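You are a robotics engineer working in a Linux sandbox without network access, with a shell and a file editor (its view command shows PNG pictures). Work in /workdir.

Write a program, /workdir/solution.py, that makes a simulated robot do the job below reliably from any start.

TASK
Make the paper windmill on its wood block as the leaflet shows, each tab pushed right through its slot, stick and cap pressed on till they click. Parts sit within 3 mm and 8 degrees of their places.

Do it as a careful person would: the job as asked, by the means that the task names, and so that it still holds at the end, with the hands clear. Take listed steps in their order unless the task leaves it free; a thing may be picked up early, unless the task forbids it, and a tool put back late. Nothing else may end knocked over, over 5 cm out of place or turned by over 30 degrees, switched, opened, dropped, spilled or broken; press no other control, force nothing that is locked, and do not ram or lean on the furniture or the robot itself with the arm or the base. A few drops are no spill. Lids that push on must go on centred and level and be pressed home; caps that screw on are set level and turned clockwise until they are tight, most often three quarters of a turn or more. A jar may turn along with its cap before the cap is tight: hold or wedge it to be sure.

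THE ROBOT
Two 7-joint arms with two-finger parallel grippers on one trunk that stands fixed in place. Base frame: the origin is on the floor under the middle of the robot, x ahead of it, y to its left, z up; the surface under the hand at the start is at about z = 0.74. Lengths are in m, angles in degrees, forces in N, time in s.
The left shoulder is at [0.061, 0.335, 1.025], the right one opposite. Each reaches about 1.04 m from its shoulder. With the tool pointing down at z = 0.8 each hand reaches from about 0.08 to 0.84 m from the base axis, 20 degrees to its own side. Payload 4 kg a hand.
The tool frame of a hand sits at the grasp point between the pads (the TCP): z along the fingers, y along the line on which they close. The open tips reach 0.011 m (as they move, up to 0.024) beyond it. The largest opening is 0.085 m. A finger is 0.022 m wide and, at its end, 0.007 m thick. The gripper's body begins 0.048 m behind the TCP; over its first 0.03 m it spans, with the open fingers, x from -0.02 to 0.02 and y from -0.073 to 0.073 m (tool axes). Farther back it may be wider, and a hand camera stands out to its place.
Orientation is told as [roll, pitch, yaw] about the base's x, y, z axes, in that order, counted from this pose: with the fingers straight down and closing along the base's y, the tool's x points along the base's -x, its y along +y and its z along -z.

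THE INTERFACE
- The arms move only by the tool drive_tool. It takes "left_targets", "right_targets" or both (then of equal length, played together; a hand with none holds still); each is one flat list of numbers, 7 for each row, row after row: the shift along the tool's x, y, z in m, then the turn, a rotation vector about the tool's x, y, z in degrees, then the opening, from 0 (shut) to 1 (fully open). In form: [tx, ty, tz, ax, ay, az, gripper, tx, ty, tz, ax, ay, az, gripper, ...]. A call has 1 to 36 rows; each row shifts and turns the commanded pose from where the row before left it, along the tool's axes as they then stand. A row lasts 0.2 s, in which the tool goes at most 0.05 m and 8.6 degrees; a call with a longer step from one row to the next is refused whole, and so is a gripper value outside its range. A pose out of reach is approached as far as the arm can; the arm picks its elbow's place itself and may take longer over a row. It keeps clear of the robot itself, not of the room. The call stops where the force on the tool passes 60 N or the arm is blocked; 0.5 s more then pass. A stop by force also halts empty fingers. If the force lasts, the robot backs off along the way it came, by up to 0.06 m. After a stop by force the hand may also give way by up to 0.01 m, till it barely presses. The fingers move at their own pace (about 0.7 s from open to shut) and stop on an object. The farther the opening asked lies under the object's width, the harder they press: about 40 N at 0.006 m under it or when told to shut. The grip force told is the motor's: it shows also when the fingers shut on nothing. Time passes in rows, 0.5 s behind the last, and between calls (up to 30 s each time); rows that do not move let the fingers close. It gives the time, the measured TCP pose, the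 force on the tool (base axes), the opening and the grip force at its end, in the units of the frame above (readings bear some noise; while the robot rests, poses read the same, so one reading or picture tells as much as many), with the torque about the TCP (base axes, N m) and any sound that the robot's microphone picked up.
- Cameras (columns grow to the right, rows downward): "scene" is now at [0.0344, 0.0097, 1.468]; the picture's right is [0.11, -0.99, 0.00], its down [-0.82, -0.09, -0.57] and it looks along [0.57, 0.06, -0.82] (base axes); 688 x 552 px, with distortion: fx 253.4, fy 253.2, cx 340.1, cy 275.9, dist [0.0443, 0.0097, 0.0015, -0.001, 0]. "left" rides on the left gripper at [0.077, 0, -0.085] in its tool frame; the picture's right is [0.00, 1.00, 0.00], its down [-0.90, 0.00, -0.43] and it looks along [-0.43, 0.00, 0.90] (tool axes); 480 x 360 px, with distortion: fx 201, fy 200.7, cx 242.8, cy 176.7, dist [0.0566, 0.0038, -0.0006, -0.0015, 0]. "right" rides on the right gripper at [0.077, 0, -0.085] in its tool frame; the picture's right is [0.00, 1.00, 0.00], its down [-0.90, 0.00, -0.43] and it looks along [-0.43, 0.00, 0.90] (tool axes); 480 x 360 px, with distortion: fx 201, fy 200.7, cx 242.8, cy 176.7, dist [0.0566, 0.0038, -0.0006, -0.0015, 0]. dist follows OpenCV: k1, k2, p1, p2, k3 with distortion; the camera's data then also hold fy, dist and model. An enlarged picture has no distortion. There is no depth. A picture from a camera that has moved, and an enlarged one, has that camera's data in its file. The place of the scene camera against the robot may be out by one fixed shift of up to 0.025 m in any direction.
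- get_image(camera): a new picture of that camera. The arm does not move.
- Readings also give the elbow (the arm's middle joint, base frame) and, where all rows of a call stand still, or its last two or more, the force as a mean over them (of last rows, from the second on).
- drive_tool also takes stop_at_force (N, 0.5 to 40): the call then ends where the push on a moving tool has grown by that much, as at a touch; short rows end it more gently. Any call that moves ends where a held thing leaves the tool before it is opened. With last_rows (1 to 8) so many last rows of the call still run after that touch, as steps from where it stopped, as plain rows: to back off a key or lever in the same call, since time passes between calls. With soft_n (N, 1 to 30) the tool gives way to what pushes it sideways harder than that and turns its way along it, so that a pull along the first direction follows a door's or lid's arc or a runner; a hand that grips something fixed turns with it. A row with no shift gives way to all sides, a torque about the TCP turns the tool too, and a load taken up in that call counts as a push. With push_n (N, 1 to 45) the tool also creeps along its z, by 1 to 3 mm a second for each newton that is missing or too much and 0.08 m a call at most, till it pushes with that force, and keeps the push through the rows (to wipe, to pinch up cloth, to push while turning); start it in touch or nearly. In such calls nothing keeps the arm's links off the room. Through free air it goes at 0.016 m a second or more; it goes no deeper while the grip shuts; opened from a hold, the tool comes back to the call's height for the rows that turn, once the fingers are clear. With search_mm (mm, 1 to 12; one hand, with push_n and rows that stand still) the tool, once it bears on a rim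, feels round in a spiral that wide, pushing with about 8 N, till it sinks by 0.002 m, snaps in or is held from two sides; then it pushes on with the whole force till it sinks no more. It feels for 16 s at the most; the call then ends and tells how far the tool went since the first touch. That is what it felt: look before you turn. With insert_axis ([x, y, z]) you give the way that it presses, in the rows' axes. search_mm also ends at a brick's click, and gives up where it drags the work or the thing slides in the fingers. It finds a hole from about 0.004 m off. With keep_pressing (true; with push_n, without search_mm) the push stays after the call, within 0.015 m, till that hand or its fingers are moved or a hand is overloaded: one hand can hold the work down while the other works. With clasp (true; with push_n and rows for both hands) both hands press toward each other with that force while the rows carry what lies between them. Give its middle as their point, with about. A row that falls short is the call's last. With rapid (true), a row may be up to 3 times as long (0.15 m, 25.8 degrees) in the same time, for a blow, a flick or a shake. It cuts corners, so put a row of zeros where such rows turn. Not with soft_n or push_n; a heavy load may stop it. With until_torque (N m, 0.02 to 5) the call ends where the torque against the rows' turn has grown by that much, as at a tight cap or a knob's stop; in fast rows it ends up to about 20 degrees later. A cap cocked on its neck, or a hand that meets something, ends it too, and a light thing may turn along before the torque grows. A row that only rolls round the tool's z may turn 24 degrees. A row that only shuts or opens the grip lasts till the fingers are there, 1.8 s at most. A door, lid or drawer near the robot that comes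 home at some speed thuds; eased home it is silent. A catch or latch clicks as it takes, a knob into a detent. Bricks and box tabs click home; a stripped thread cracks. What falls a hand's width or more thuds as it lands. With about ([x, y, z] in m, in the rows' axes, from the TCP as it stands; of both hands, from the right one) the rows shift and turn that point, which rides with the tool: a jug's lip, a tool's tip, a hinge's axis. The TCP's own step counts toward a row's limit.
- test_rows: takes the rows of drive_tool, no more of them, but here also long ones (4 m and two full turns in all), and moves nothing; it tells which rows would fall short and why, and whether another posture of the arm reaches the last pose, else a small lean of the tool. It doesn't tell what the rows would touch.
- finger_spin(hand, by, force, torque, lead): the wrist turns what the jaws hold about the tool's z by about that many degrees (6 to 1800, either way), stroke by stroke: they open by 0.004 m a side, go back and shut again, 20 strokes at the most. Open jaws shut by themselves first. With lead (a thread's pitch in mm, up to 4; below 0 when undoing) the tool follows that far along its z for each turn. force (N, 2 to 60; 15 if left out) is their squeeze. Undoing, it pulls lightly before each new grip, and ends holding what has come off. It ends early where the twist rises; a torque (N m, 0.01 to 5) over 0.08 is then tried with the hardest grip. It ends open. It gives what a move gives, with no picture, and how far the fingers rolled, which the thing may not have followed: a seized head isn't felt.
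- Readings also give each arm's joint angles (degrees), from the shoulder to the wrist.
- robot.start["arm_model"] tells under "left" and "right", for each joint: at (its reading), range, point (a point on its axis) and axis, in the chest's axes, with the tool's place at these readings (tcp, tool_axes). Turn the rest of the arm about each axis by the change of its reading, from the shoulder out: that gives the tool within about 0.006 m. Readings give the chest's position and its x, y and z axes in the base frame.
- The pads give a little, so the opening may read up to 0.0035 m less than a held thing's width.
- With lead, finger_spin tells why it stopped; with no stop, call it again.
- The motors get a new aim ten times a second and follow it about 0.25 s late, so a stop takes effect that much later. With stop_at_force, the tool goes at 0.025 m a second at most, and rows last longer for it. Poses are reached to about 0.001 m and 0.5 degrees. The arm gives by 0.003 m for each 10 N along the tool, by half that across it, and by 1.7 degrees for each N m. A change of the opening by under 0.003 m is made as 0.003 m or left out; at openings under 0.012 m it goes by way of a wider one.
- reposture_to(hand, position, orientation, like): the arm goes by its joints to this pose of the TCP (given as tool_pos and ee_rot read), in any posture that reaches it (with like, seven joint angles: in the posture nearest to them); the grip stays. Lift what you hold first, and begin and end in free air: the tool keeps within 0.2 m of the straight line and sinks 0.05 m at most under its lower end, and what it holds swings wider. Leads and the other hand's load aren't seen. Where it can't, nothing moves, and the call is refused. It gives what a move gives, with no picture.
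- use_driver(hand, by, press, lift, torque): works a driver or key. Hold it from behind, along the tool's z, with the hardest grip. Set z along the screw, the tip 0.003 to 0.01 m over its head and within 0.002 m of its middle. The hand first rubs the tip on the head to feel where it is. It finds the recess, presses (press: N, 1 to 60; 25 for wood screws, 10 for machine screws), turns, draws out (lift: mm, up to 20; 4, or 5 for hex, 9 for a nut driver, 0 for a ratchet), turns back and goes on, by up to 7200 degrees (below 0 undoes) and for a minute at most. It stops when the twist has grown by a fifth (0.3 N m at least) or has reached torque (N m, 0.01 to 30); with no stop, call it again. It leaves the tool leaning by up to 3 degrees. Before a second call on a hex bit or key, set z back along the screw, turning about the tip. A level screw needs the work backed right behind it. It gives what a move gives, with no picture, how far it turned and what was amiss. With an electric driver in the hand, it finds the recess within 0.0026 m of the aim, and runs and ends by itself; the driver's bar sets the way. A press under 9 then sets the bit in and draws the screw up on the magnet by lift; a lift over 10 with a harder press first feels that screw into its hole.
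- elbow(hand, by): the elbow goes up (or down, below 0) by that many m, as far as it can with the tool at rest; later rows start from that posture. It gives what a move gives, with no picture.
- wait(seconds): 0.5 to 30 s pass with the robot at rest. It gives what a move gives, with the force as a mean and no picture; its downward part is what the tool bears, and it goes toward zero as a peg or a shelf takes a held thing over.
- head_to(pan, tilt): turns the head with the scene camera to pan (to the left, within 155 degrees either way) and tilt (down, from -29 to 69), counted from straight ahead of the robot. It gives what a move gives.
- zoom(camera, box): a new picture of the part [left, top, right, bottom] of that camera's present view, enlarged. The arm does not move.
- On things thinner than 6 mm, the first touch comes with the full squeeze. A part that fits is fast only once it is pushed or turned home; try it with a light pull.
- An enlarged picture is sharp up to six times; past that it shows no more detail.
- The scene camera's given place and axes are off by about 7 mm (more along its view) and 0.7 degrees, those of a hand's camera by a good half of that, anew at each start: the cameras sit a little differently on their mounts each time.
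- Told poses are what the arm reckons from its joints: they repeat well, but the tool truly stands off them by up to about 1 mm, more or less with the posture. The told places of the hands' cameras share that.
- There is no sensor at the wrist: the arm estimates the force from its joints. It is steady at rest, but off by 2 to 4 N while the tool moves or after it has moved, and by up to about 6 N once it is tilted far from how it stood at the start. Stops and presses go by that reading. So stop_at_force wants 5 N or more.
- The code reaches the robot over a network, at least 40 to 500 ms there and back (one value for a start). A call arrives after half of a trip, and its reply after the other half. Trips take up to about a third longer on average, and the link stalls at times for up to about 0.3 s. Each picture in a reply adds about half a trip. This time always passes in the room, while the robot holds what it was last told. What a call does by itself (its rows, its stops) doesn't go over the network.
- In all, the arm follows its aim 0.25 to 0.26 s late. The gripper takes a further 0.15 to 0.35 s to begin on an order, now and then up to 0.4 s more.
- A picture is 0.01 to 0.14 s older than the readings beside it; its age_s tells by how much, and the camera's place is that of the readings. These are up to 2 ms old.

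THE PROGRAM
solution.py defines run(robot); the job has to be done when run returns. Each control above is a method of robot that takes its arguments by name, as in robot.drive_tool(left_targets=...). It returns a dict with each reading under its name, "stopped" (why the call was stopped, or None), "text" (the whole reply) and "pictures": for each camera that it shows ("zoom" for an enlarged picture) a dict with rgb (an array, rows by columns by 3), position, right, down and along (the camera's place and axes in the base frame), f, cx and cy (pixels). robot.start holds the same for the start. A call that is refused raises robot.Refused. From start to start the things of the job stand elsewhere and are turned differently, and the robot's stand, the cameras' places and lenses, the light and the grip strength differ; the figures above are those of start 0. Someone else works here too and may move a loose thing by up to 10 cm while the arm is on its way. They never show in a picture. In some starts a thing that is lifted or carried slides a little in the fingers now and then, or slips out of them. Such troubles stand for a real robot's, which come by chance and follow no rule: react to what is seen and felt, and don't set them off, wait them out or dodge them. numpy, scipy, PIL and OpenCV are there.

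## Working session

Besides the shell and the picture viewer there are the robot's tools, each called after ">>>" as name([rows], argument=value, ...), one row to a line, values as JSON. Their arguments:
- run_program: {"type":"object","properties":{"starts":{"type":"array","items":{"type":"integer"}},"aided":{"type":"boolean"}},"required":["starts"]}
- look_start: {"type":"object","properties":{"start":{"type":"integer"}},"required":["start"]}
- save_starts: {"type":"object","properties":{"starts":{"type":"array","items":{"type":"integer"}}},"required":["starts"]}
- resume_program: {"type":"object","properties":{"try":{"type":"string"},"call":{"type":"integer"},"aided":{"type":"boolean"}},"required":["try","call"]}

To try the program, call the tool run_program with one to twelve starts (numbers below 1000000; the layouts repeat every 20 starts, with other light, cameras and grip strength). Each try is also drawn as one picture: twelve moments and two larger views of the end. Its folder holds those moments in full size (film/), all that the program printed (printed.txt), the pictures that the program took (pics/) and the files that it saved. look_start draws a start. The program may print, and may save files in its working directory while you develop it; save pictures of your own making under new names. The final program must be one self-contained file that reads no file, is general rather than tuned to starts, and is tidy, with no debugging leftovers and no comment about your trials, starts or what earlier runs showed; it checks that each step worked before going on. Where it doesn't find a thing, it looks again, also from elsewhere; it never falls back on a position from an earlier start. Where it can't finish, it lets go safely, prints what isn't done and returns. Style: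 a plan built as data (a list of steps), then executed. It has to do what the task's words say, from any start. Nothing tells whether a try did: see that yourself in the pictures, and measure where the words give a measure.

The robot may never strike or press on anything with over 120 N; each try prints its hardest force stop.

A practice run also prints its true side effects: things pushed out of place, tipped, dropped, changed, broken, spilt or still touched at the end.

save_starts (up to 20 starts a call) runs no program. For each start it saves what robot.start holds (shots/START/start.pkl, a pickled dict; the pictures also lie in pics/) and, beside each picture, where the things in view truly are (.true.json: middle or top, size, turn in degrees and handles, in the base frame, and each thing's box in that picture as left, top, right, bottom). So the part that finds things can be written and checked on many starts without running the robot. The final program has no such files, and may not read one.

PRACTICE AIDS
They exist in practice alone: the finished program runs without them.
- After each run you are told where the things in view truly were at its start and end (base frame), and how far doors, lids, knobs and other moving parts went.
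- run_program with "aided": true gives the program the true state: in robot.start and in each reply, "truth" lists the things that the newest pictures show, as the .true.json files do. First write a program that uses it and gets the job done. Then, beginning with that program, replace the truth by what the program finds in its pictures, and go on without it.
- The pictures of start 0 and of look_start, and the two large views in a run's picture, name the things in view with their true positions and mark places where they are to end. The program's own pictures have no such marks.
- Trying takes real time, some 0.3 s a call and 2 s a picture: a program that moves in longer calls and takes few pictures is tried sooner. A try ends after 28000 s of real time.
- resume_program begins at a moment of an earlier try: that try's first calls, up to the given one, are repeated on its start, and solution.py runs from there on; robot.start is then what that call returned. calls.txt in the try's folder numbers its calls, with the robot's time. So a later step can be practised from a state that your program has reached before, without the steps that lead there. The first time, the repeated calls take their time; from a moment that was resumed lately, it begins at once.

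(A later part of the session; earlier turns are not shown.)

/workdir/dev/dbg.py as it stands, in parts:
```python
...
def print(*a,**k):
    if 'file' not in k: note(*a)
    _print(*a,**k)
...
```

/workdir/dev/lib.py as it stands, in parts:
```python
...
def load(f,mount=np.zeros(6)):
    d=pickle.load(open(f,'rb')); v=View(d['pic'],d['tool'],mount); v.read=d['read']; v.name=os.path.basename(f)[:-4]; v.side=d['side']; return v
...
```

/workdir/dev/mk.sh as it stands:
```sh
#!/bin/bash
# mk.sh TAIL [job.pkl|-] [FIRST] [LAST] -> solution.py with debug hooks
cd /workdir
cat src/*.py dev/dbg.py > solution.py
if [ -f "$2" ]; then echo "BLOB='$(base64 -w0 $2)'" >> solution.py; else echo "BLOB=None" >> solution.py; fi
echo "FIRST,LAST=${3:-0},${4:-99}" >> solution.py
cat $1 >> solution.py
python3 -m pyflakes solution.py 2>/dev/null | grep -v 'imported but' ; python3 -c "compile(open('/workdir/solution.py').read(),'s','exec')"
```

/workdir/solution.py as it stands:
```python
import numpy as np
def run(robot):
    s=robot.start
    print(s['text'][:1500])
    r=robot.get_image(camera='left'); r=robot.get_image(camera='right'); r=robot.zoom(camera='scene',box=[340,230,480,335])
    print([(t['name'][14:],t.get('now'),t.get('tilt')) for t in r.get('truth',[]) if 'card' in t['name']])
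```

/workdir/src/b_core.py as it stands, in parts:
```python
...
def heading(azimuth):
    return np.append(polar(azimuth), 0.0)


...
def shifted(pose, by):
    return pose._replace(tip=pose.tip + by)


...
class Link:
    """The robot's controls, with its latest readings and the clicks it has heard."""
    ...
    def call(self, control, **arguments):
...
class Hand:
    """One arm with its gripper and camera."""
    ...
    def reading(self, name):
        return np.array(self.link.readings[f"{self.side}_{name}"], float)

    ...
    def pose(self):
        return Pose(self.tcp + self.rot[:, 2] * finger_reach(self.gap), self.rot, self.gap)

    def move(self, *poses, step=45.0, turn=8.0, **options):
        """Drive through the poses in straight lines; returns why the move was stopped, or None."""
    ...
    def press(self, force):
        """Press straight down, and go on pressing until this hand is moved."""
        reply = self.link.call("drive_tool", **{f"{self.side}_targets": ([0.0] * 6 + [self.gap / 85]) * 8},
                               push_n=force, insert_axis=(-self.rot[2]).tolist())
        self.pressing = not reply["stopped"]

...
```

>>> resume_program(try="052_start103", call=171, aided=true)

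```text
start 103: the program ran to its end; ended at 336 s after 3 calls; force stops 1, the hardest at 60 N; side effects: pw stick is still touched; pw wheel is still touched; pw wheel wall b is still touched; pw wheel tip b is still touched; picture: runs/054_start103/film.png
truly, at the start (base frame, m): hub bead middle [0.641, 0.412, 0.757], turned 18.0 degrees; hub bead middle [0.532, 0.241, 0.757], turned -145.0 degrees; windmill card middle [0.525, 0.115, 0.776], turned -45.0 degrees; pinned stick middle [0.527, 0.28, 0.781], turned 0.0 degrees; pin cap middle [0.644, 0.316, 0.76], turned 110.0 degrees; windmill card fourth tip middle [0.471, 0.029, 0.776], turned to -0.0 degrees (shut 149.0, open 0.0); windmill card fourth vane middle [0.511, 0.043, 0.776], turned to -0.0 degrees (shut 80.0, open 0.0); windmill card third vane middle [0.453, 0.129, 0.776], turned to -0.0 degrees (shut 80.0, open 0.0); windmill card second tip middle [0.579, 0.201, 0.776], turned to -0.0 degrees (shut 149.0, open 0.0); paper windmill board middle [0.525, -0.005, 0.765], turned -90.0 degrees; windmill card second vane middle [0.539, 0.187, 0.776], turned to -0.0 degrees (shut 80.0, open 0.0); windmill card third tip middle [0.439, 0.169, 0.776], turned to -0.0 degrees (shut 149.0, open 0.0); windmill card first tip middle [0.611, 0.061, 0.776], turned to -0.0 degrees (shut 149.0, open 0.0); windmill card first vane middle [0.597, 0.101, 0.776], turned to -0.0 degrees (shut 80.0, open 0.0); bamboo handle middle [0.525, -0.298, 0.791], turned -90.0 degrees
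truly, at the end (base frame, m): hub bead middle [0.532, 0.241, 0.757], turned -145.0 degrees; windmill card middle [0.526, -0.125, 0.806], turned -157.0 degrees; pinned stick middle [0.526, -0.187, 0.809], turned -90.0 degrees; pin cap middle [0.644, 0.316, 0.76], turned 110.0 degrees; windmill card second tip middle [0.563, -0.154, 0.825], turned to 152.2 degrees (shut 149.0, open 0.0); windmill card second vane middle [0.583, -0.154, 0.82], turned to 75.8 degrees (shut 80.0, open 0.0); windmill card first tip middle [0.503, -0.161, 0.826], turned to 146.7 degrees (shut 149.0, open 0.0); windmill card third vane middle [0.566, -0.064, 0.806], turned to -0.1 degrees (shut 80.0, open 0.0); windmill card first vane middle [0.5, -0.181, 0.822], turned to 83.2 degrees (shut 80.0, open 0.0); windmill card fourth vane middle [0.465, -0.085, 0.808], turned to -0.2 degrees (shut 80.0, open 0.0); windmill card fourth tip middle [0.466, -0.043, 0.809], turned to -0.6 degrees (shut 149.0, open 0.0); windmill card third tip middle [0.609, -0.065, 0.805], turned to -0.0 degrees (shut 149.0, open 0.0); paper windmill board middle [0.525, -0.005, 0.765], turned -90.0 degrees; bamboo handle middle [0.525, -0.298, 0.791], turned -90.0 degrees; paper windmill leaflet middle [0.885, -0.107, 0.873], turned -78.0 degrees
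truly, parts that move: windmill card fourth tip turns from 149 (shut) to 0 (open) degrees: -0 at the start, -0.7 to -0 on the way, -0.6 at the end; windmill card fourth vane turns from 80 (shut) to 0 (open) degrees: -0 at the start, -0.3 to -0 on the way, -0.2 at the end; windmill card third vane turns from 80 (shut) to 0 (open) degrees: -0 at the start, -0.1 to -0 on the way, -0.1 at the end; windmill card second tip turns from 149 (shut) to 0 (open) degrees: -0 at the start, -0 to 154.7 on the way, 152.2 at the end; windmill card second vane turns from 80 (shut) to 0 (open) degrees: -0 at the start, -0.1 to 87.5 on the way, 75.8 at the end; windmill card third tip turns from 149 (shut) to 0 (open) degrees: -0 at the start, -0 to -0 on the way, -0 at the end; windmill card first tip turns from 149 (shut) to 0 (open) degrees: -0 at the start, -0 to 155.2 on the way, 146.7 at the end; windmill card first vane turns from 80 (shut) to 0 (open) degrees: -0 at the start, -0.1 to 89 on the way, 83.2 at the end
t: 335.4
left_tool_pos: [0.5252, -0.1154, 0.8317]
left_ee_rot: [-0.2, -41.2, -70.1]
left_wrist_force: [-1.2, 0.1, 0.8]
left_torque: [-0.1, -0.34, 0.07]
left_grip_width: 0.0089
left_finger_force: 0.3
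left_joint angles: [40.2, 44.7, 12.0, 101.8, -94.5, 31.3, -59.3]
left_elbow: [0.2899, 0.142, 1.3231]
right_tool_pos: [0.5751, -0.1796, 0.8572]
right_ee_rot: [-45.1, 0.2, -157.8]
right_wrist_force: [1.0, -1.7, -0.2]
right_torque: [0.15, 0.42, 0.14]
right_grip_width: 0.0
right_finger_force: 27.2
right_joint angles: [4.1, 56.2, 18.8, 71.6, -52.1, 88.2, 51.2]
right_elbow: [0.41, -0.3111, 1.2571]
right joints allow a turn about the tool's z of: [230.0, -190.0]
chest position: [-0.0, 0.0001, 1.0248]
chest axes: [[1.0, 0.0, 0.0001], [0.0, 1.0, 0.0], [-0.0001, 0.0, 1.0]]
head pan, tilt: [1.8, 56.2]
stops so far: 1, the hardest at 60 N
stopped in row 10 (left hand): the force on the tool passed its limit at 60 N (the readings are from after the stop); the commanded pose is now the measured one
[('', None, 2), ('second tip', 152.2, None), ('second vane', 75.8, None), ('first tip', 146.7, None), ('third vane', -0.1, None), ('first vane', 83.2, None), ('fourth vane', -0.2, None), ('fourth tip', -0.6, None), ('third tip', -0.0, None)]
```

```bash
cd /workdir && cat > dev/x11.py <<'E'
def run(robot):
    robot.start['arm_model']=MODEL; robot.start['pictures']=PICS
    link=Link(robot); R=Hand(link,'right'); L=Hand(link,'left'); R.gap=0; L.gap=9
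    u=heading(R.reading('ee_rot')[2]+90); p0=R.pose; l0=L.tcp
    def rep(k):
        r=link.call('get_image',camera='left'); d={t['name'][14:]:t for t in r.get('truth',[])}
        print(k,'R',(R.pose.tip-p0.tip)@np.column_stack([u,np.cross(UP,u),UP]),R.reading('wrist_force'),'L',L.tcp-l0,L.reading('wrist_force'),L.reading('torque'),L.width,L.reading('finger_force'),d.get('second vane',{}).get('now'),d.get('second tip',{}).get('now'),d.get('',{}).get('tilt'))
    rep(0)
    for k in (6,10,13,15,17,19,21,22):
        s=R.move(shifted(p0,-k*u-UP*0.35*k),step=2); rep(k)
        if s: break
E
python3 - <<'E'
import pickle
d=pickle.load(open('runs/053_start103/job_s11.pkl','rb'))
import numpy as np
open('/tmp/model.py','w').write('MODEL=%r\nPICS={}\n'%(d['_start']['arm_model'],))
E
cat /tmp/model.py dev/x11.py > /tmp/x11.py; dev/mk.sh /tmp/x11.py -
```

```text
(no output)
```

>>> resume_program(try="052_start103", call=170, aided=true)

```text
start 103: the program ran to its end; ended at 346 s after 17 calls; force stops 0; side effects: pw stick is still touched; pw wheel is still touched; pw wheel wall b is still touched; picture: runs/055_start103/film.png
truly, at the start (base frame, m): hub bead middle [0.641, 0.412, 0.757], turned 18.0 degrees; hub bead middle [0.532, 0.241, 0.757], turned -145.0 degrees; windmill card middle [0.525, 0.115, 0.776], turned -45.0 degrees; pinned stick middle [0.527, 0.28, 0.781], turned 0.0 degrees; pin cap middle [0.644, 0.316, 0.76], turned 110.0 degrees; windmill card fourth tip middle [0.471, 0.029, 0.776], turned to -0.0 degrees (shut 149.0, open 0.0); windmill card fourth vane middle [0.511, 0.043, 0.776], turned to -0.0 degrees (shut 80.0, open 0.0); windmill card third vane middle [0.453, 0.129, 0.776], turned to -0.0 degrees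 (shut 80.0, open 0.0); windmill card second tip middle [0.579, 0.201, 0.776], turned to -0.0 degrees (shut 149.0, open 0.0); paper windmill board middle [0.525, -0.005, 0.765], turned -90.0 degrees; windmill card second vane middle [0.539, 0.187, 0.776], turned to -0.0 degrees (shut 80.0, open 0.0); windmill card third tip middle [0.439, 0.169, 0.776], turned to -0.0 degrees (shut 149.0, open 0.0); windmill card first tip middle [0.611, 0.061, 0.776], turned to -0.0 degrees (shut 149.0, open 0.0); windmill card first vane middle [0.597, 0.101, 0.776], turned to -0.0 degrees (shut 80.0, open 0.0); bamboo handle middle [0.525, -0.298, 0.791], turned -90.0 degrees
truly, at the end (base frame, m): hub bead middle [0.532, 0.241, 0.757], turned -145.0 degrees; windmill card middle [0.522, -0.124, 0.807], turned -152.0 degrees; pinned stick middle [0.524, -0.186, 0.809], turned -89.0 degrees; pin cap middle [0.644, 0.316, 0.76], turned 110.0 degrees; windmill card second tip middle [0.561, -0.147, 0.821], turned to 145.9 degrees (shut 149.0, open 0.0); windmill card second vane middle [0.581, -0.147, 0.814], turned to 85.1 degrees (shut 80.0, open 0.0); windmill card first tip middle [0.504, -0.163, 0.826], turned to 146.7 degrees (shut 149.0, open 0.0); windmill card third vane middle [0.558, -0.06, 0.809], turned to -0.1 degrees (shut 80.0, open 0.0); windmill card first vane middle [0.502, -0.183, 0.82], turned to 83.2 degrees (shut 80.0, open 0.0); windmill card fourth vane middle [0.459, -0.089, 0.819], turned to -0.2 degrees (shut 80.0, open 0.0); windmill card fourth tip middle [0.458, -0.047, 0.823], turned to -0.6 degrees (shut 149.0, open 0.0); windmill card third tip middle [0.6, -0.058, 0.804], turned to -0.0 degrees (shut 149.0, open 0.0); paper windmill board middle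 [0.525, -0.005, 0.765], turned -90.0 degrees; bamboo handle middle [0.525, -0.298, 0.791], turned -90.0 degrees; paper windmill leaflet middle [0.885, -0.107, 0.873], turned -78.0 degrees
truly, parts that move: windmill card fourth tip turns from 149 (shut) to 0 (open) degrees: -0 at the start, -0.7 to -0 on the way, -0.6 at the end; windmill card fourth vane turns from 80 (shut) to 0 (open) degrees: -0 at the start, -0.3 to -0 on the way, -0.2 at the end; windmill card third vane turns from 80 (shut) to 0 (open) degrees: -0 at the start, -0.1 to -0 on the way, -0.1 at the end; windmill card second tip turns from 149 (shut) to 0 (open) degrees: -0 at the start, -0 to 154.7 on the way, 145.9 at the end; windmill card second vane turns from 80 (shut) to 0 (open) degrees: -0 at the start, -0.1 to 87.5 on the way, 85.1 at the end; windmill card third tip turns from 149 (shut) to 0 (open) degrees: -0 at the start, -0 to -0 on the way, -0 at the end; windmill card first tip turns from 149 (shut) to 0 (open) degrees: -0 at the start, -0 to 155.2 on the way, 146.7 at the end; windmill card first vane turns from 80 (shut) to 0 (open) degrees: -0 at the start, -0.1 to 89 on the way, 83.2 at the end
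0 R [0. 0. 0.] [ 0.6 -0.9  0. ] L [0. 0. 0.] [-1.7  0.8 20.8] [-0.09 -0.44  0.19] 8.9 0.1 70.4 153.8 0
6 R [-6.19  0.79 -1.37] [-0.8 -1.8 -0.3] L [0. 0. 0.] [-1.7  0.8 21. ] [-0.07 -0.43  0.19] 8.9 0.0 70.4 153.7 0
10 R [-8.26  0.13 -2.9 ] [ 1.7 -5.3  3.3] L [ 0.   0.  -0.1] [-1.5  1.  20.9] [-0.1  -0.38  0.22] 8.9 0.3 70.4 153.7 1
13 R [-12.48   0.15  -3.3 ] [ 3.6 -7.6  9.8] L [-0.1  0.5  0.2] [-11.1  20.4  43.4] [-1.03 -0.55  0.01] 8.9 0.7 77.8 151.6 1
15 R [-12.79   0.71  -4.1 ] [ 2.4 -5.2  2.5] L [-0.6  1.3  1.3] [-1.3  0.   0.5] [-0.12 -0.47  0.02] 8.9 0.7 78.0 151.5 0
17 R [-13.9    1.39  -4.76] [ 5.8 -7.   4.4] L [-1.1  1.   1.2] [-1.9  0.   0.6] [-0.13 -0.45  0.01] 8.9 0.7 78.1 151.5 0
19 R [-14.9    1.01  -4.26] [ 8.6 -8.6  7.9] L [-1.3  0.6  1.8] [-2.1 -0.2  1.9] [-0.11 -0.41 -0.03] 8.9 0.9 78.5 151.2 0
21 R [-18.48   0.71  -5.19] [  9.2 -11.9  10.8] L [-1.5  0.1  2.1] [-3.3  0.1  3.3] [-0.06 -0.36 -0.02] 9.2 0.8 84.8 146.1 0
22 R [-24.9   0.6  -7. ] [ 9.9 -9.8 11.7] L [-1.7 -0.2  2.6] [-3.2 -0.6  3.2] [-0.14 -0.37 -0.04] 9.2 0.3 85.2 145.9 0
```

```bash
cd /workdir && grep -l "(left hand): the force" runs/0[3-5]*/printed.txt | tr '\n' ' '; echo; grep -h "(left hand): the force" runs/0[3-5]*/printed.txt | cut -c1-150 | sort | uniq -c | sort -rn | head -20; echo; grep -H "   at " runs/04[0-9]*/notes.txt runs/053*/notes.txt | python3 -c "
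import sys,re,numpy as np
n=0
for l in sys.stdin:
    a=re.findall(r'\[([^\]]*)\]',l); L=np.array(a[-1].split(),float); n+=1
    if L[2]>27 or L[2]<14: print(l.strip()[:150])
print(n)
"
```

```text
runs/031_start20/printed.txt runs/032_start1/printed.txt runs/036_start38/printed.txt runs/036_start39/printed.txt runs/037_start39/printed.txt runs/038_start39/printed.txt runs/040_start49/printed.txt runs/040_start60/printed.txt runs/041_start69/printed.txt runs/043_start55/printed.txt runs/043_start59/printed.txt runs/043_start77/printed.txt runs/043_start82/printed.txt runs/043_start90/printed.txt runs/045_start63/printed.txt runs/045_start64/printed.txt runs/051_start60/printed.txt runs/051_start61/printed.txt runs/051_start62/printed.txt runs/051_start63/printed.txt runs/051_start66/printed.txt runs/051_start76/printed.txt runs/052_start103/printed.txt runs/052_start106/printed.txt runs/052_start113/printed.txt runs/054_start103/printed.txt 
      2 Trying to fold vane 4 and push its tab through its slot: the right hand was stopped on its way: stopped in row 14 (left hand): the force on the tool p
      2 Trying to fold vane 2 and push its tab through its slot: the right hand was stopped on its way: stopped in row 13 (left hand): the force on the tool p
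      2 Trying to fold vane 2 and push its tab through its slot: the right hand was stopped on its way: stopped in row 10 (left hand): the force on the tool p
      1 the right hand was stopped on its way: stopped in row 1 (left hand): the force on the tool passed its limit at 60 N (the readings are from after the s
      1 stopped in row 10 (left hand): the force on the tool passed its limit at 60 N (the readings are from after the stop); the commanded pose is now the me
      1 press None [  0.   0. -31.] [ 0.8  1.1 -3.6] [1.  3.6 5.7] stopped in row 2 (left hand): the force on the tool passed its limit at 66 N (the readings 
      1 press (0, 0, -8) [  0.   0. -31.] [ 0.8  1.1 -3.6] [0.9 3.5 5.8] stopped in row 2 (left hand): the force on the tool passed its limit at 66 N (the rea
      1 Trying to press tab 3 home once more: the right hand was stopped on its way: stopped in row 1 (left hand): the force on the tool passed its limit at 6
      1 Trying to fold vane 4 and push its tab through its slot: the right hand was stopped on its way: stopped in row 2 (left hand): the force on the tool pa
      1 Trying to fold vane 4 and push its tab through its slot: the right hand was stopped on its way: stopped in row 12 (left hand): the force on the tool p
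      1 Trying to fold vane 3 and push its tab through its slot: the right hand was stopped on its way: stopped in row 1 (left hand): the force on the tool pa
      1 Trying to fold vane 2 and push its tab through its slot: the right hand was stopped on its way: stopped in row 4 (left hand): the force on the tool pa
      1 Trying to fold vane 2 and push its tab through its slot: the right hand was stopped on its way: stopped in row 1 (left hand): the force on the tool pa
      1 Trying to fold vane 1 and push its tab through its slot: the right hand was stopped on its way: stopped in row 4 (left hand): the force on the tool pa
      1 Trying to fold vane 1 and push its tab through its slot: the right hand was stopped on its way: stopped in row 14 (left hand): the force on the tool p
      1    call 97 stopped in row 12 (left hand): the force on the tool changed by as much as was asked; the 
      1    call 96 stopped in row 12 (left hand): the force on the tool changed by as much as was asked; the 
      1    call 95 stopped in row 11 (left hand): the force on the tool changed by as much as was asked; the 
      1    call 94 stopped in row 14 (left hand): the force on the tool changed by as much as was asked; the 
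      1    call 92 stopped in row 13 (left hand): the force on the tool changed by as much as was asked; the 

runs/040_start49/notes.txt:#130    at [45.84 23.54 32.24] [9.05 4.22 9.1 ] [-3.6 11.4 28.3]
runs/040_start49/notes.txt:#220    at [45.58 22.89 33.46] [12.12  4.14 10.6 ] [-2.9  7.6 27.8]
runs/040_start49/notes.txt:#252    at [45.75 23.53 32.83] [12.83  3.35 14.3 ] [-5.  15.6 37.1]
runs/041_start69/notes.txt:#138    at [45.75 23.5  31.89] [7.87 2.36 9.4 ] [-2.9  1.1  1.5]
runs/041_start69/notes.txt:#144    at [45.87 24.02 32.69] [10.5   2.29  8.4 ] [-2.4  1.7  2.4]
runs/043_start77/notes.txt:#170    at [40.67 22.92 31.23] [3.08 2.93 4.  ] [-7.2  9.5 28.2]
277
```

```bash
cd /workdir && grep -H "(left hand): the force on the tool passed" runs/04[0-9]*/printed.txt | cut -c1-170; for r in 043 046 053; do echo $r $(cat runs/${r}_*/notes.txt | grep -c "   at "); done
```

```text
runs/040_start49/printed.txt:   call 161 stopped in row 10 (left hand): the force on the tool passed its limit at 60 N (the reading
runs/040_start49/printed.txt:Trying to fold vane 2 and push its tab through its slot: the right hand was stopped on its way: stopped in row 10 (left hand): the force on t
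runs/040_start49/printed.txt:   call 172 stopped in row 13 (left hand): the force on the tool passed its limit at 60 N (the reading
runs/040_start49/printed.txt:Trying to fold vane 2 and push its tab through its slot: the right hand was stopped on its way: stopped in row 13 (left hand): the force on t
runs/040_start60/printed.txt:   call 199 stopped in row 1 (left hand): the force on the tool passed its limit at 60 N (the readings
runs/040_start60/printed.txt:Trying to fold vane 3 and push its tab through its slot: the right hand was stopped on its way: stopped in row 1 (left hand): the force on th
runs/040_start60/printed.txt:   call 242 stopped in row 14 (left hand): the force on the tool passed its limit at 60 N (the reading
runs/040_start60/printed.txt:Trying to fold vane 4 and push its tab through its slot: the right hand was stopped on its way: stopped in row 14 (left hand): the force on t
runs/041_start69/printed.txt:   call 135 stopped in row 7 (left hand): the force on the tool passed its limit at 60 N (the readings
runs/043_start55/printed.txt:   call 312 stopped in row 2 (left hand): the force on the tool passed its limit at 60 N (the readings
runs/043_start55/printed.txt:Trying to fold vane 4 and push its tab through its slot: the right hand was stopped on its way: stopped in row 2 (left hand): the force on th
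runs/043_start59/printed.txt:   call 131 stopped in row 8 (left hand): the force on the tool passed its limit at 60 N (the readings
runs/043_start59/printed.txt:   call 150 stopped in row 14 (left hand): the force on the tool passed its limit at 60 N (the reading
runs/043_start59/printed.txt:Trying to fold vane 1 and push its tab through its slot: the right hand was stopped on its way: stopped in row 14 (left hand): the force on t
runs/043_start77/printed.txt:   call 369 stopped in row 7 (left hand): the force on the tool passed its limit at 60 N (the readings
runs/043_start82/printed.txt:   call 171 stopped in row 4 (left hand): the force on the tool passed its limit at 60 N (the readings
runs/043_start82/printed.txt:Trying to fold vane 2 and push its tab through its slot: the right hand was stopped on its way: stopped in row 4 (left hand): the force on th
runs/043_start90/printed.txt:   call 262 stopped in row 12 (left hand): the force on the tool passed its limit at 60 N (the reading
runs/043_start90/printed.txt:Trying to fold vane 4 and push its tab through its slot: the right hand was stopped on its way: stopped in row 12 (left hand): the force on t
043 104
046 59
053 31
```

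```bash
cd /workdir && ls runs/055_start103/pics runs/054_start103/pics | grep png | tr '\n' ' '; python3 - <<'E'
from PIL import Image
import glob
fs=sorted(glob.glob('runs/055_start103/pics/*_left.png'))
fs=[f for f in fs if '000_' not in f]
ims=[Image.open(f).convert('RGB').crop((150,170,330,330)).resize((540,480),Image.LANCZOS) for f in (fs[0],fs[3],fs[4])]
ims+= [Image.open(f).convert('RGB').resize((540,405)) for f in sorted(glob.glob('runs/054_start103/pics/*.png'))[-3:]]
M=Image.new('RGB',(1620,890))
for i,m in enumerate(ims): M.paste(m,(i%3*540,i//3*480))
M.save('/tmp/m.png')
E
```

```text
209_left.png 210_right.png 211_zoom.png 208_left.png 210_left.png 212_left.png 214_left.png 216_left.png 218_left.png 220_left.png 222_left.png 224_left.png 
```

View /tmp/m.png

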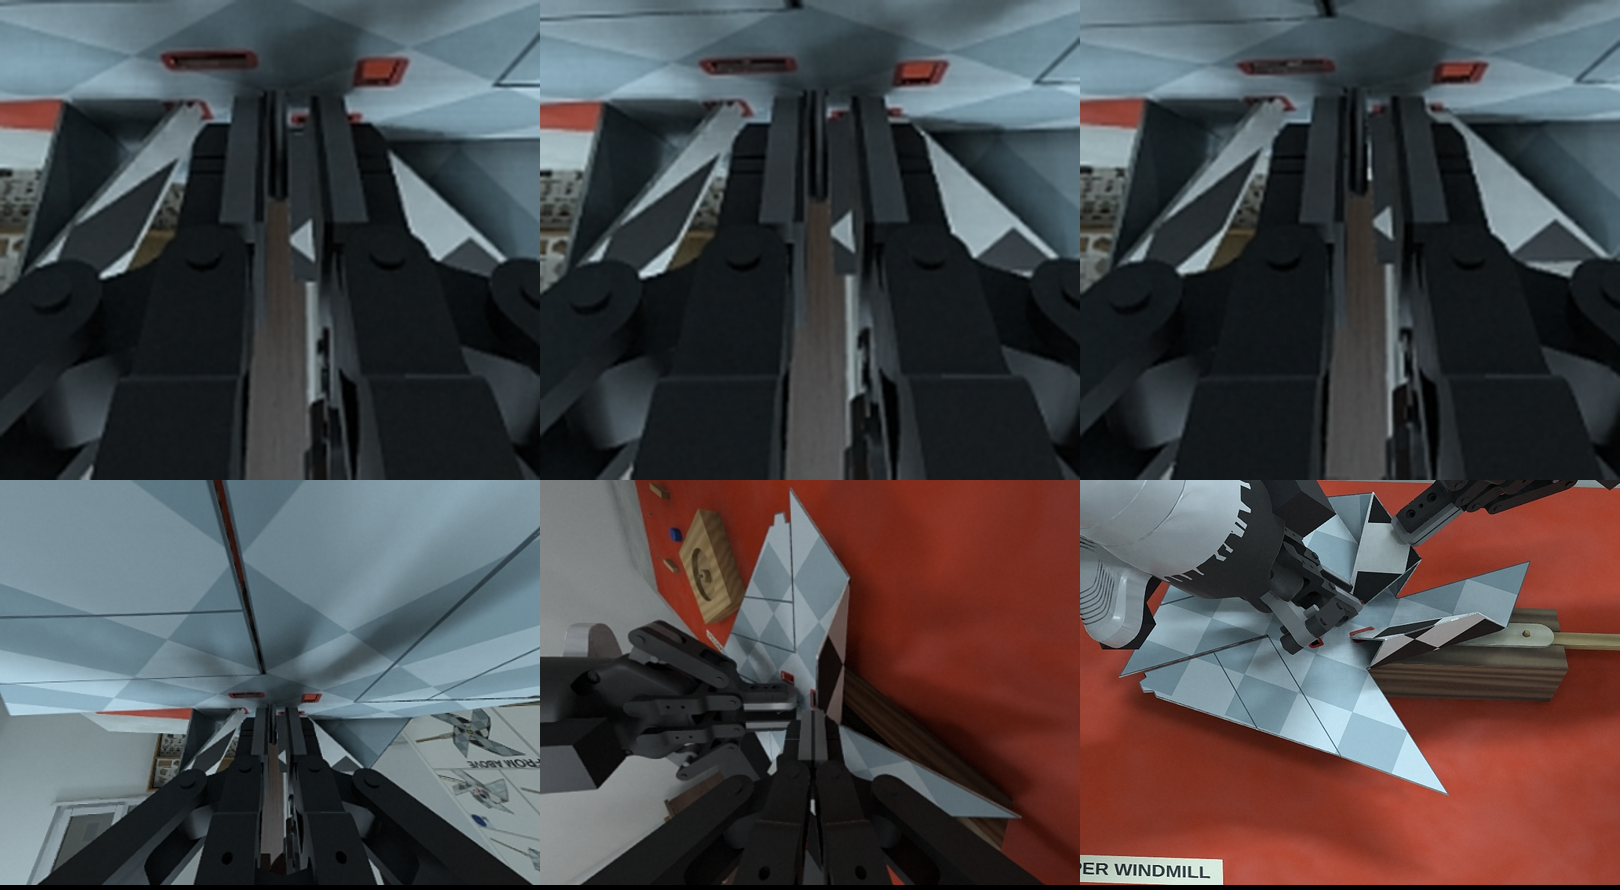

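```bash
cd /workdir && cat > dev/x11.py <<'E'
def run(robot):
    robot.start['arm_model']=MODEL; robot.start['pictures']=PICS
    link=Link(robot); R=Hand(link,'right'); L=Hand(link,'left'); R.gap=0; L.gap=9
    u=heading(R.reading('ee_rot')[2]+90); p0=R.pose; l0=L.tcp; A=np.column_stack([u,np.cross(UP,u),UP])
    def rep(k):
        print(k,link.readings['t'],'R',(R.pose.tip-p0.tip)@A,R.reading('wrist_force')@A,'L',(L.tcp-l0)@A,L.reading('wrist_force')@A,L.reading('torque')@A,L.width,L.reading('finger_force'),[l for l in link.readings['text'].splitlines() if ':' not in l or l.startswith(('heard','stop'))])
    rep(0)
    for k in (6,10,11,12,13):
        s=R.move(shifted(p0,-k*u-UP*0.35*k),step=2); rep(k)
        if L.reading('wrist_force')[2]>27: break
    for i in range(8):
        link.call('get_image',camera='left'); rep('pic')
E
cat /tmp/model.py dev/x11.py > /tmp/x11.py; dev/mk.sh /tmp/x11.py -
```

```text
(no output)
```

>>> resume_program(try="052_start103", call=170)

```text
start 103: the program ran to its end; ended at 341 s after 13 calls; force stops 0; side effects: pw stick is still touched; pw wheel is still touched; pw wheel wall b is still touched; pw wheel tip b is still touched; picture: runs/056_start103/film.png
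truly, at the start (base frame, m): hub bead middle [0.641, 0.412, 0.757], turned 18.0 degrees; hub bead middle [0.532, 0.241, 0.757], turned -145.0 degrees; windmill card middle [0.525, 0.115, 0.776], turned -45.0 degrees; pinned stick middle [0.527, 0.28, 0.781], turned 0.0 degrees; pin cap middle [0.644, 0.316, 0.76], turned 110.0 degrees; windmill card fourth tip middle [0.471, 0.029, 0.776], turned to -0.0 degrees (shut 149.0, open 0.0); windmill card fourth vane middle [0.511, 0.043, 0.776], turned to -0.0 degrees (shut 80.0, open 0.0); windmill card third vane middle [0.453, 0.129, 0.776], turned to -0.0 degrees (shut 80.0, open 0.0); windmill card second tip middle [0.579, 0.201, 0.776], turned to -0.0 degrees (shut 149.0, open 0.0); paper windmill board middle [0.525, -0.005, 0.765], turned -90.0 degrees; windmill card second vane middle [0.539, 0.187, 0.776], turned to -0.0 degrees (shut 80.0, open 0.0); windmill card third tip middle [0.439, 0.169, 0.776], turned to -0.0 degrees (shut 149.0, open 0.0); windmill card first tip middle [0.611, 0.061, 0.776], turned to -0.0 degrees (shut 149.0, open 0.0); windmill card first vane middle [0.597, 0.101, 0.776], turned to -0.0 degrees (shut 80.0, open 0.0); bamboo handle middle [0.525, -0.298, 0.791], turned -90.0 degrees
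truly, at the end (base frame, m): hub bead middle [0.532, 0.241, 0.757], turned -145.0 degrees; windmill card middle [0.525, -0.124, 0.806], turned -157.0 degrees; pinned stick middle [0.526, -0.187, 0.809], turned -90.0 degrees; pin cap middle [0.644, 0.316, 0.76], turned 110.0 degrees; windmill card second tip middle [0.562, -0.153, 0.824], turned to 151.9 degrees (shut 149.0, open 0.0); windmill card second vane middle [0.582, -0.153, 0.82], turned to 76.7 degrees (shut 80.0, open 0.0); windmill card first tip middle [0.502, -0.16, 0.826], turned to 146.7 degrees (shut 149.0, open 0.0); windmill card third vane middle [0.566, -0.063, 0.808], turned to -0.1 degrees (shut 80.0, open 0.0); windmill card first vane middle [0.499, -0.181, 0.821], turned to 83.2 degrees (shut 80.0, open 0.0); windmill card fourth vane middle [0.464, -0.084, 0.81], turned to -0.2 degrees (shut 80.0, open 0.0); windmill card fourth tip middle [0.466, -0.042, 0.812], turned to -0.6 degrees (shut 149.0, open 0.0); windmill card third tip middle [0.608, -0.065, 0.807], turned to -0.0 degrees (shut 149.0, open 0.0); paper windmill board middle [0.525, -0.005, 0.765], turned -90.0 degrees; bamboo handle middle [0.525, -0.298, 0.791], turned -90.0 degrees; paper windmill leaflet middle [0.885, -0.107, 0.873], turned -78.0 degrees
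truly, parts that move: windmill card fourth tip turns from 149 (shut) to 0 (open) degrees: -0 at the start, -0.6 to -0 on the way, -0.6 at the end; windmill card fourth vane turns from 80 (shut) to 0 (open) degrees: -0 at the start, -0.2 to -0 on the way, -0.2 at the end; windmill card third vane turns from 80 (shut) to 0 (open) degrees: -0 at the start, -0.1 to -0 on the way, -0.1 at the end; windmill card second tip turns from 149 (shut) to 0 (open) degrees: -0 at the start, -0 to 153.8 on the way, 151.9 at the end; windmill card second vane turns from 80 (shut) to 0 (open) degrees: -0 at the start, -0 to 76.7 on the way, 76.7 at the end; windmill card third tip turns from 149 (shut) to 0 (open) degrees: -0 at the start, -0 to -0 on the way, -0 at the end; windmill card first tip turns from 149 (shut) to 0 (open) degrees: -0 at the start, -0 to 146.7 on the way, 146.7 at the end; windmill card first vane turns from 80 (shut) to 0 (open) degrees: -0 at the start, -0 to 83.2 on the way, 83.2 at the end
0 332.9 R [0. 0. 0.] [1.06 0.22 0.  ] L [0. 0. 0.] [-1.38 -1.27 20.8 ] [ 0.37 -0.25  0.19] 8.9 0.1 []
6 334.3 R [-6.27  0.6  -1.97] [ 0.66  0.81 -0.3 ] L [0. 0. 0.] [-1.33 -1.4  20.9 ] [ 0.39 -0.23  0.2 ] 8.9 0.1 []
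10 335.6 R [-8.65 -0.03 -2.2 ] [2.01 0.69 0.3 ] L [-0.04 -0.09 -0.1 ] [-1.96 -1.36 21.2 ] [ 0.37 -0.27  0.18] 8.9 0.1 []
11 336.6 R [-9.05  0.28 -2.73] [5.47 1.22 2.8 ] L [-0.35 -0.07 -0.1 ] [-2.05 -1.32 21.3 ] [ 0.35 -0.25  0.21] 8.9 0.1 []
12 337.7 R [-11.29   0.87  -3.73] [4.89 1.14 5.6 ] L [-0.37  0.15  0.3 ] [ 0.72 -0.08 15.9 ] [ 0.21 -0.33  0.08] 8.9 0.2 []
13 339.2 R [-11.96   0.34  -3.4 ] [3.22 1.28 1.9 ] L [-1.22  0.18  1.9 ] [-1.15 -2.02  1.3 ] [ 0.4  -0.3   0.05] 8.9 0.0 []
pic 339.2 R [-11.96   0.34  -3.4 ] [3.22 1.28 1.9 ] L [-1.22  0.18  1.9 ] [-1.15 -2.02  1.3 ] [ 0.4  -0.3   0.05] 8.9 0.0 ['taken']
pic 339.2 R [-11.96   0.34  -3.4 ] [3.22 1.28 1.9 ] L [-1.22  0.18  1.9 ] [-1.15 -2.02  1.3 ] [ 0.4  -0.3   0.05] 8.9 0.0 ['taken']
pic 339.2 R [-11.96   0.34  -3.4 ] [3.22 1.28 1.9 ] L [-1.22  0.18  1.9 ] [-1.15 -2.02  1.3 ] [ 0.4  -0.3   0.05] 8.9 0.0 ['taken']
pic 339.2 R [-11.96   0.34  -3.4 ] [3.22 1.28 1.9 ] L [-1.22  0.18  1.9 ] [-1.15 -2.02  1.3 ] [ 0.4  -0.3   0.05] 8.9 0.0 ['taken']
pic 339.2 R [-11.96   0.34  -3.4 ] [3.22 1.28 1.9 ] L [-1.22  0.18  1.9 ] [-1.15 -2.02  1.3 ] [ 0.4  -0.3   0.05] 8.9 0.0 ['taken']
pic 339.2 R [-11.96   0.34  -3.4 ] [3.22 1.28 1.9 ] L [-1.22  0.18  1.9 ] [-1.15 -2.02  1.3 ] [ 0.4  -0.3   0.05] 8.9 0.0 ['taken']
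pic 339.2 R [-11.96   0.34  -3.4 ] [3.22 1.28 1.9 ] L [-1.22  0.18  1.9 ] [-1.15 -2.02  1.3 ] [ 0.4  -0.3   0.05] 8.9 0.0 ['taken']
pic 339.2 R [-11.96   0.34  -3.4 ] [3.22 1.28 1.9 ] L [-1.22  0.18  1.9 ] [-1.15 -2.02  1.3 ] [ 0.4  -0.3   0.05] 8.9 0.0 ['taken']
```

```bash
cd /workdir && cat > dev/x11.py <<'E'
def run(robot):
    robot.start['arm_model']=MODEL; robot.start['pictures']=PICS
    link=Link(robot); R=Hand(link,'right'); L=Hand(link,'left'); R.gap=0; L.gap=9
    u=heading(R.reading('ee_rot')[2]+90); p0=R.pose; l0=L.tcp; A=np.column_stack([u,np.cross(UP,u),UP])
    def rep(k):
        print(k,link.readings['t'],'R',(R.pose.tip-p0.tip)@A,R.reading('wrist_force')@A,'L',(L.tcp-l0)@A,L.reading('wrist_force')@A,L.reading('torque')@A,L.width)
    def sample(n):
        out=[]
        for i in range(n):
            link.call('drive_tool',right_targets=[0.]*7); out.append('%.0f/%.0f(%.1f)'%(*(L.reading('wrist_force')@A)[[0,2]],L.tcp[2]-l0[2]))
        print('    ',*out)
    def to(k): return R.move(shifted(p0,-k*u-UP*0.35*k),step=2)
    for k in (6,10,11): to(k)
    rep(11); sample(5)
    to(12); rep(12); sample(6)
    for again in range(3):
        to(3); to(3); L.press(22); rep('pressed'); sample(2)
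        for k in (13,16,19):
            s=to(k); rep(k); sample(3)
            if L.reading('wrist_force')[2]<8: break
E
cat /tmp/model.py dev/x11.py > /tmp/x11.py; dev/mk.sh /tmp/x11.py -
```

```text
(no output)
```

>>> resume_program(try="052_start103", call=170)

```text
start 103: the program ran to its end; ended at 406 s after 66 calls; force stops 1, the hardest at 60 N; side effects: pw stick is still touched; pw wheel is still touched; pw wheel wall b is still touched; pw wheel tip b is still touched; picture: runs/057_start103/film.png
truly, at the start (base frame, m): hub bead middle [0.641, 0.412, 0.757], turned 18.0 degrees; hub bead middle [0.532, 0.241, 0.757], turned -145.0 degrees; windmill card middle [0.525, 0.115, 0.776], turned -45.0 degrees; pinned stick middle [0.527, 0.28, 0.781], turned 0.0 degrees; pin cap middle [0.644, 0.316, 0.76], turned 110.0 degrees; windmill card fourth tip middle [0.471, 0.029, 0.776], turned to -0.0 degrees (shut 149.0, open 0.0); windmill card fourth vane middle [0.511, 0.043, 0.776], turned to -0.0 degrees (shut 80.0, open 0.0); windmill card third vane middle [0.453, 0.129, 0.776], turned to -0.0 degrees (shut 80.0, open 0.0); windmill card second tip middle [0.579, 0.201, 0.776], turned to -0.0 degrees (shut 149.0, open 0.0); paper windmill board middle [0.525, -0.005, 0.765], turned -90.0 degrees; windmill card second vane middle [0.539, 0.187, 0.776], turned to -0.0 degrees (shut 80.0, open 0.0); windmill card third tip middle [0.439, 0.169, 0.776], turned to -0.0 degrees (shut 149.0, open 0.0); windmill card first tip middle [0.611, 0.061, 0.776], turned to -0.0 degrees (shut 149.0, open 0.0); windmill card first vane middle [0.597, 0.101, 0.776], turned to -0.0 degrees (shut 80.0, open 0.0); bamboo handle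 middle [0.525, -0.298, 0.791], turned -90.0 degrees
truly, at the end (base frame, m): hub bead middle [0.532, 0.241, 0.757], turned -145.0 degrees; windmill card middle [0.526, -0.125, 0.806], turned -154.0 degrees; pinned stick middle [0.526, -0.187, 0.809], turned -90.0 degrees; pin cap middle [0.644, 0.316, 0.76], turned 110.0 degrees; windmill card second tip middle [0.562, -0.147, 0.826], turned to 146.1 degrees (shut 149.0, open 0.0); windmill card second vane middle [0.583, -0.149, 0.821], turned to 84.8 degrees (shut 80.0, open 0.0); windmill card first tip middle [0.504, -0.161, 0.827], turned to 146.8 degrees (shut 149.0, open 0.0); windmill card first vane middle [0.503, -0.182, 0.823], turned to 82.9 degrees (shut 80.0, open 0.0); windmill card third vane middle [0.564, -0.063, 0.805], turned to -0.1 degrees (shut 80.0, open 0.0); windmill card fourth vane middle [0.463, -0.088, 0.807], turned to -0.2 degrees (shut 80.0, open 0.0); windmill card fourth tip middle [0.463, -0.046, 0.806], turned to -0.6 degrees (shut 149.0, open 0.0); windmill card third tip middle [0.606, -0.062, 0.804], turned to -0.0 degrees (shut 149.0, open 0.0); paper windmill board middle [0.525, -0.005, 0.765], turned -90.0 degrees; bamboo handle middle [0.525, -0.298, 0.791], turned -90.0 degrees; paper windmill leaflet middle [0.885, -0.107, 0.873], turned -78.0 degrees
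truly, parts that move: windmill card fourth tip turns from 149 (shut) to 0 (open) degrees: -0 at the start, -0.6 to -0 on the way, -0.6 at the end; windmill card fourth vane turns from 80 (shut) to 0 (open) degrees: -0 at the start, -0.2 to -0 on the way, -0.2 at the end; windmill card third vane turns from 80 (shut) to 0 (open) degrees: -0 at the start, -0.1 to -0 on the way, -0.1 at the end; windmill card second tip turns from 149 (shut) to 0 (open) degrees: -0 at the start, -0 to 153.8 on the way, 146.1 at the end; windmill card second vane turns from 80 (shut) to 0 (open) degrees: -0 at the start, -0 to 84.8 on the way, 84.8 at the end; windmill card third tip turns from 149 (shut) to 0 (open) degrees: -0 at the start, -0 to -0 on the way, -0 at the end; windmill card first tip turns from 149 (shut) to 0 (open) degrees: -0 at the start, -0 to 146.8 on the way, 146.8 at the end; windmill card first vane turns from 80 (shut) to 0 (open) degrees: -0 at the start, -0 to 83.2 on the way, 82.9 at the end
11 336.6 R [-9.26  0.35 -3.2 ] [2.61 2.17 3.7 ] L [-0.22 -0.02  0.3 ] [ 2.53 -1.47 14.8 ] [ 0.35 -0.05  0.16] 8.9
   call 5 stopped in row 1 (left hand): the force on the tool passed its limit at 60 N (the readings
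     -1/19(0.1) -0/-0(1.4) -0/-0(1.5) -0/-0(1.5) -0/-0(1.5)
12 341.8 R [-10.56   0.31  -3.7 ] [3.33 0.48 2.4 ] L [-1.08  0.01  1.4 ] [-0.54 -0.53  0.2 ] [ 0.39 -0.29  0.06] 8.9
     -1/0(1.4) -1/1(1.4) -1/2(1.9) -1/1(1.9) -1/2(1.9) -1/1(1.9)
pressed 352.1 R [-3.12 -0.68 -1.07] [ 0.2 -0.3 -1. ] L [0.67 0.59 0.6 ] [-4.61 -3.63 20.9 ] [ 0.44 -0.24  0.2 ] 8.9
     -4/21(0.6) -4/20(0.6)
13 355.6 R [-9.84 -0.16 -2.35] [ 5.04 -0.87  3.  ] L [0.97 0.79 0.6 ] [-5.06 -3.66 21.  ] [ 0.4  -0.23  0.24] 8.9
     -5/20(0.6) -4/20(0.6) -5/21(0.6)
16 359.7 R [-12.32   0.91  -2.52] [9.86 0.62 9.2 ] L [1.06 0.75 0.6 ] [-5.02 -3.57 21.  ] [ 0.4  -0.22  0.25] 8.9
     -5/20(0.6) -5/21(0.6) -6/21(0.6)
19 363.8 R [-15.98   1.45  -3.81] [11.89  2.93 13.  ] L [0.63 0.5  0.8 ] [-6.06 -4.01 21.5 ] [ 0.36 -0.22  0.21] 8.9
     -7/22(0.8) -7/22(0.8) -7/22(0.8)
pressed 372.5 R [-2.27 -0.92 -3.3 ] [ 0.58  0.09 -0.5 ] L [1.77 0.9  0.7 ] [-3.85 -3.07 22.5 ] [ 0.36 -0.35  0.17] 8.9
     -4/22(0.7) -3/22(0.7)
13 376.1 R [-12.22   0.26  -4.3 ] [ 2.62 -0.2   2.9 ] L [1.69 0.71 0.7 ] [-3.36 -2.95 21.8 ] [ 0.37 -0.33  0.18] 8.9
     -3/22(0.7) -3/22(0.7) -3/22(0.7)
16 380.0 R [-13.49  -0.25  -4.03] [6.67 0.73 5.3 ] L [1.66 0.62 0.7 ] [-3.62 -3.06 21.8 ] [ 0.35 -0.34  0.21] 8.9
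     -3/22(0.7) -4/22(0.7) -4/22(0.7)
19 383.8 R [-14.38   0.22  -4.32] [11.88  0.01  8.  ] L [1.3  0.55 0.6 ] [-4.33 -3.2  21.9 ] [ 0.33 -0.3   0.23] 8.9
     -5/22(0.6) -6/23(0.6) -5/22(0.6)
pressed 392.4 R [-2.69 -0.11 -0.81] [-0.05  0.13 -0.8 ] L [2.14 0.75 0.8 ] [-4.25 -3.02 23.4 ] [ 0.32 -0.31  0.16] 8.9
     -4/24(0.8) -4/23(0.8)
13 396.0 R [-12.6    0.79  -3.87] [ 1.96 -1.02  1.3 ] L [2.22 0.93 0.8 ] [-3.33 -2.86 21.6 ] [ 0.32 -0.27  0.17] 8.9
     -4/23(0.8) -4/23(0.8) -3/22(0.8)
16 399.6 R [-13.2    0.27  -4.09] [5.17 1.56 4.9 ] L [2.14 0.75 0.7 ] [-4.42 -3.16 23.5 ] [ 0.32 -0.28  0.16] 8.9
     -4/23(0.7) -5/24(0.7) -4/23(0.7)
19 403.6 R [-14.02   0.55  -4.35] [10.39  1.91  8.2 ] L [1.75 0.58 0.7 ] [-5.17 -3.4  23.9 ] [ 0.3 -0.3  0.2] 8.9
     -5/22(0.7) -5/24(0.7) -5/22(0.7)
```

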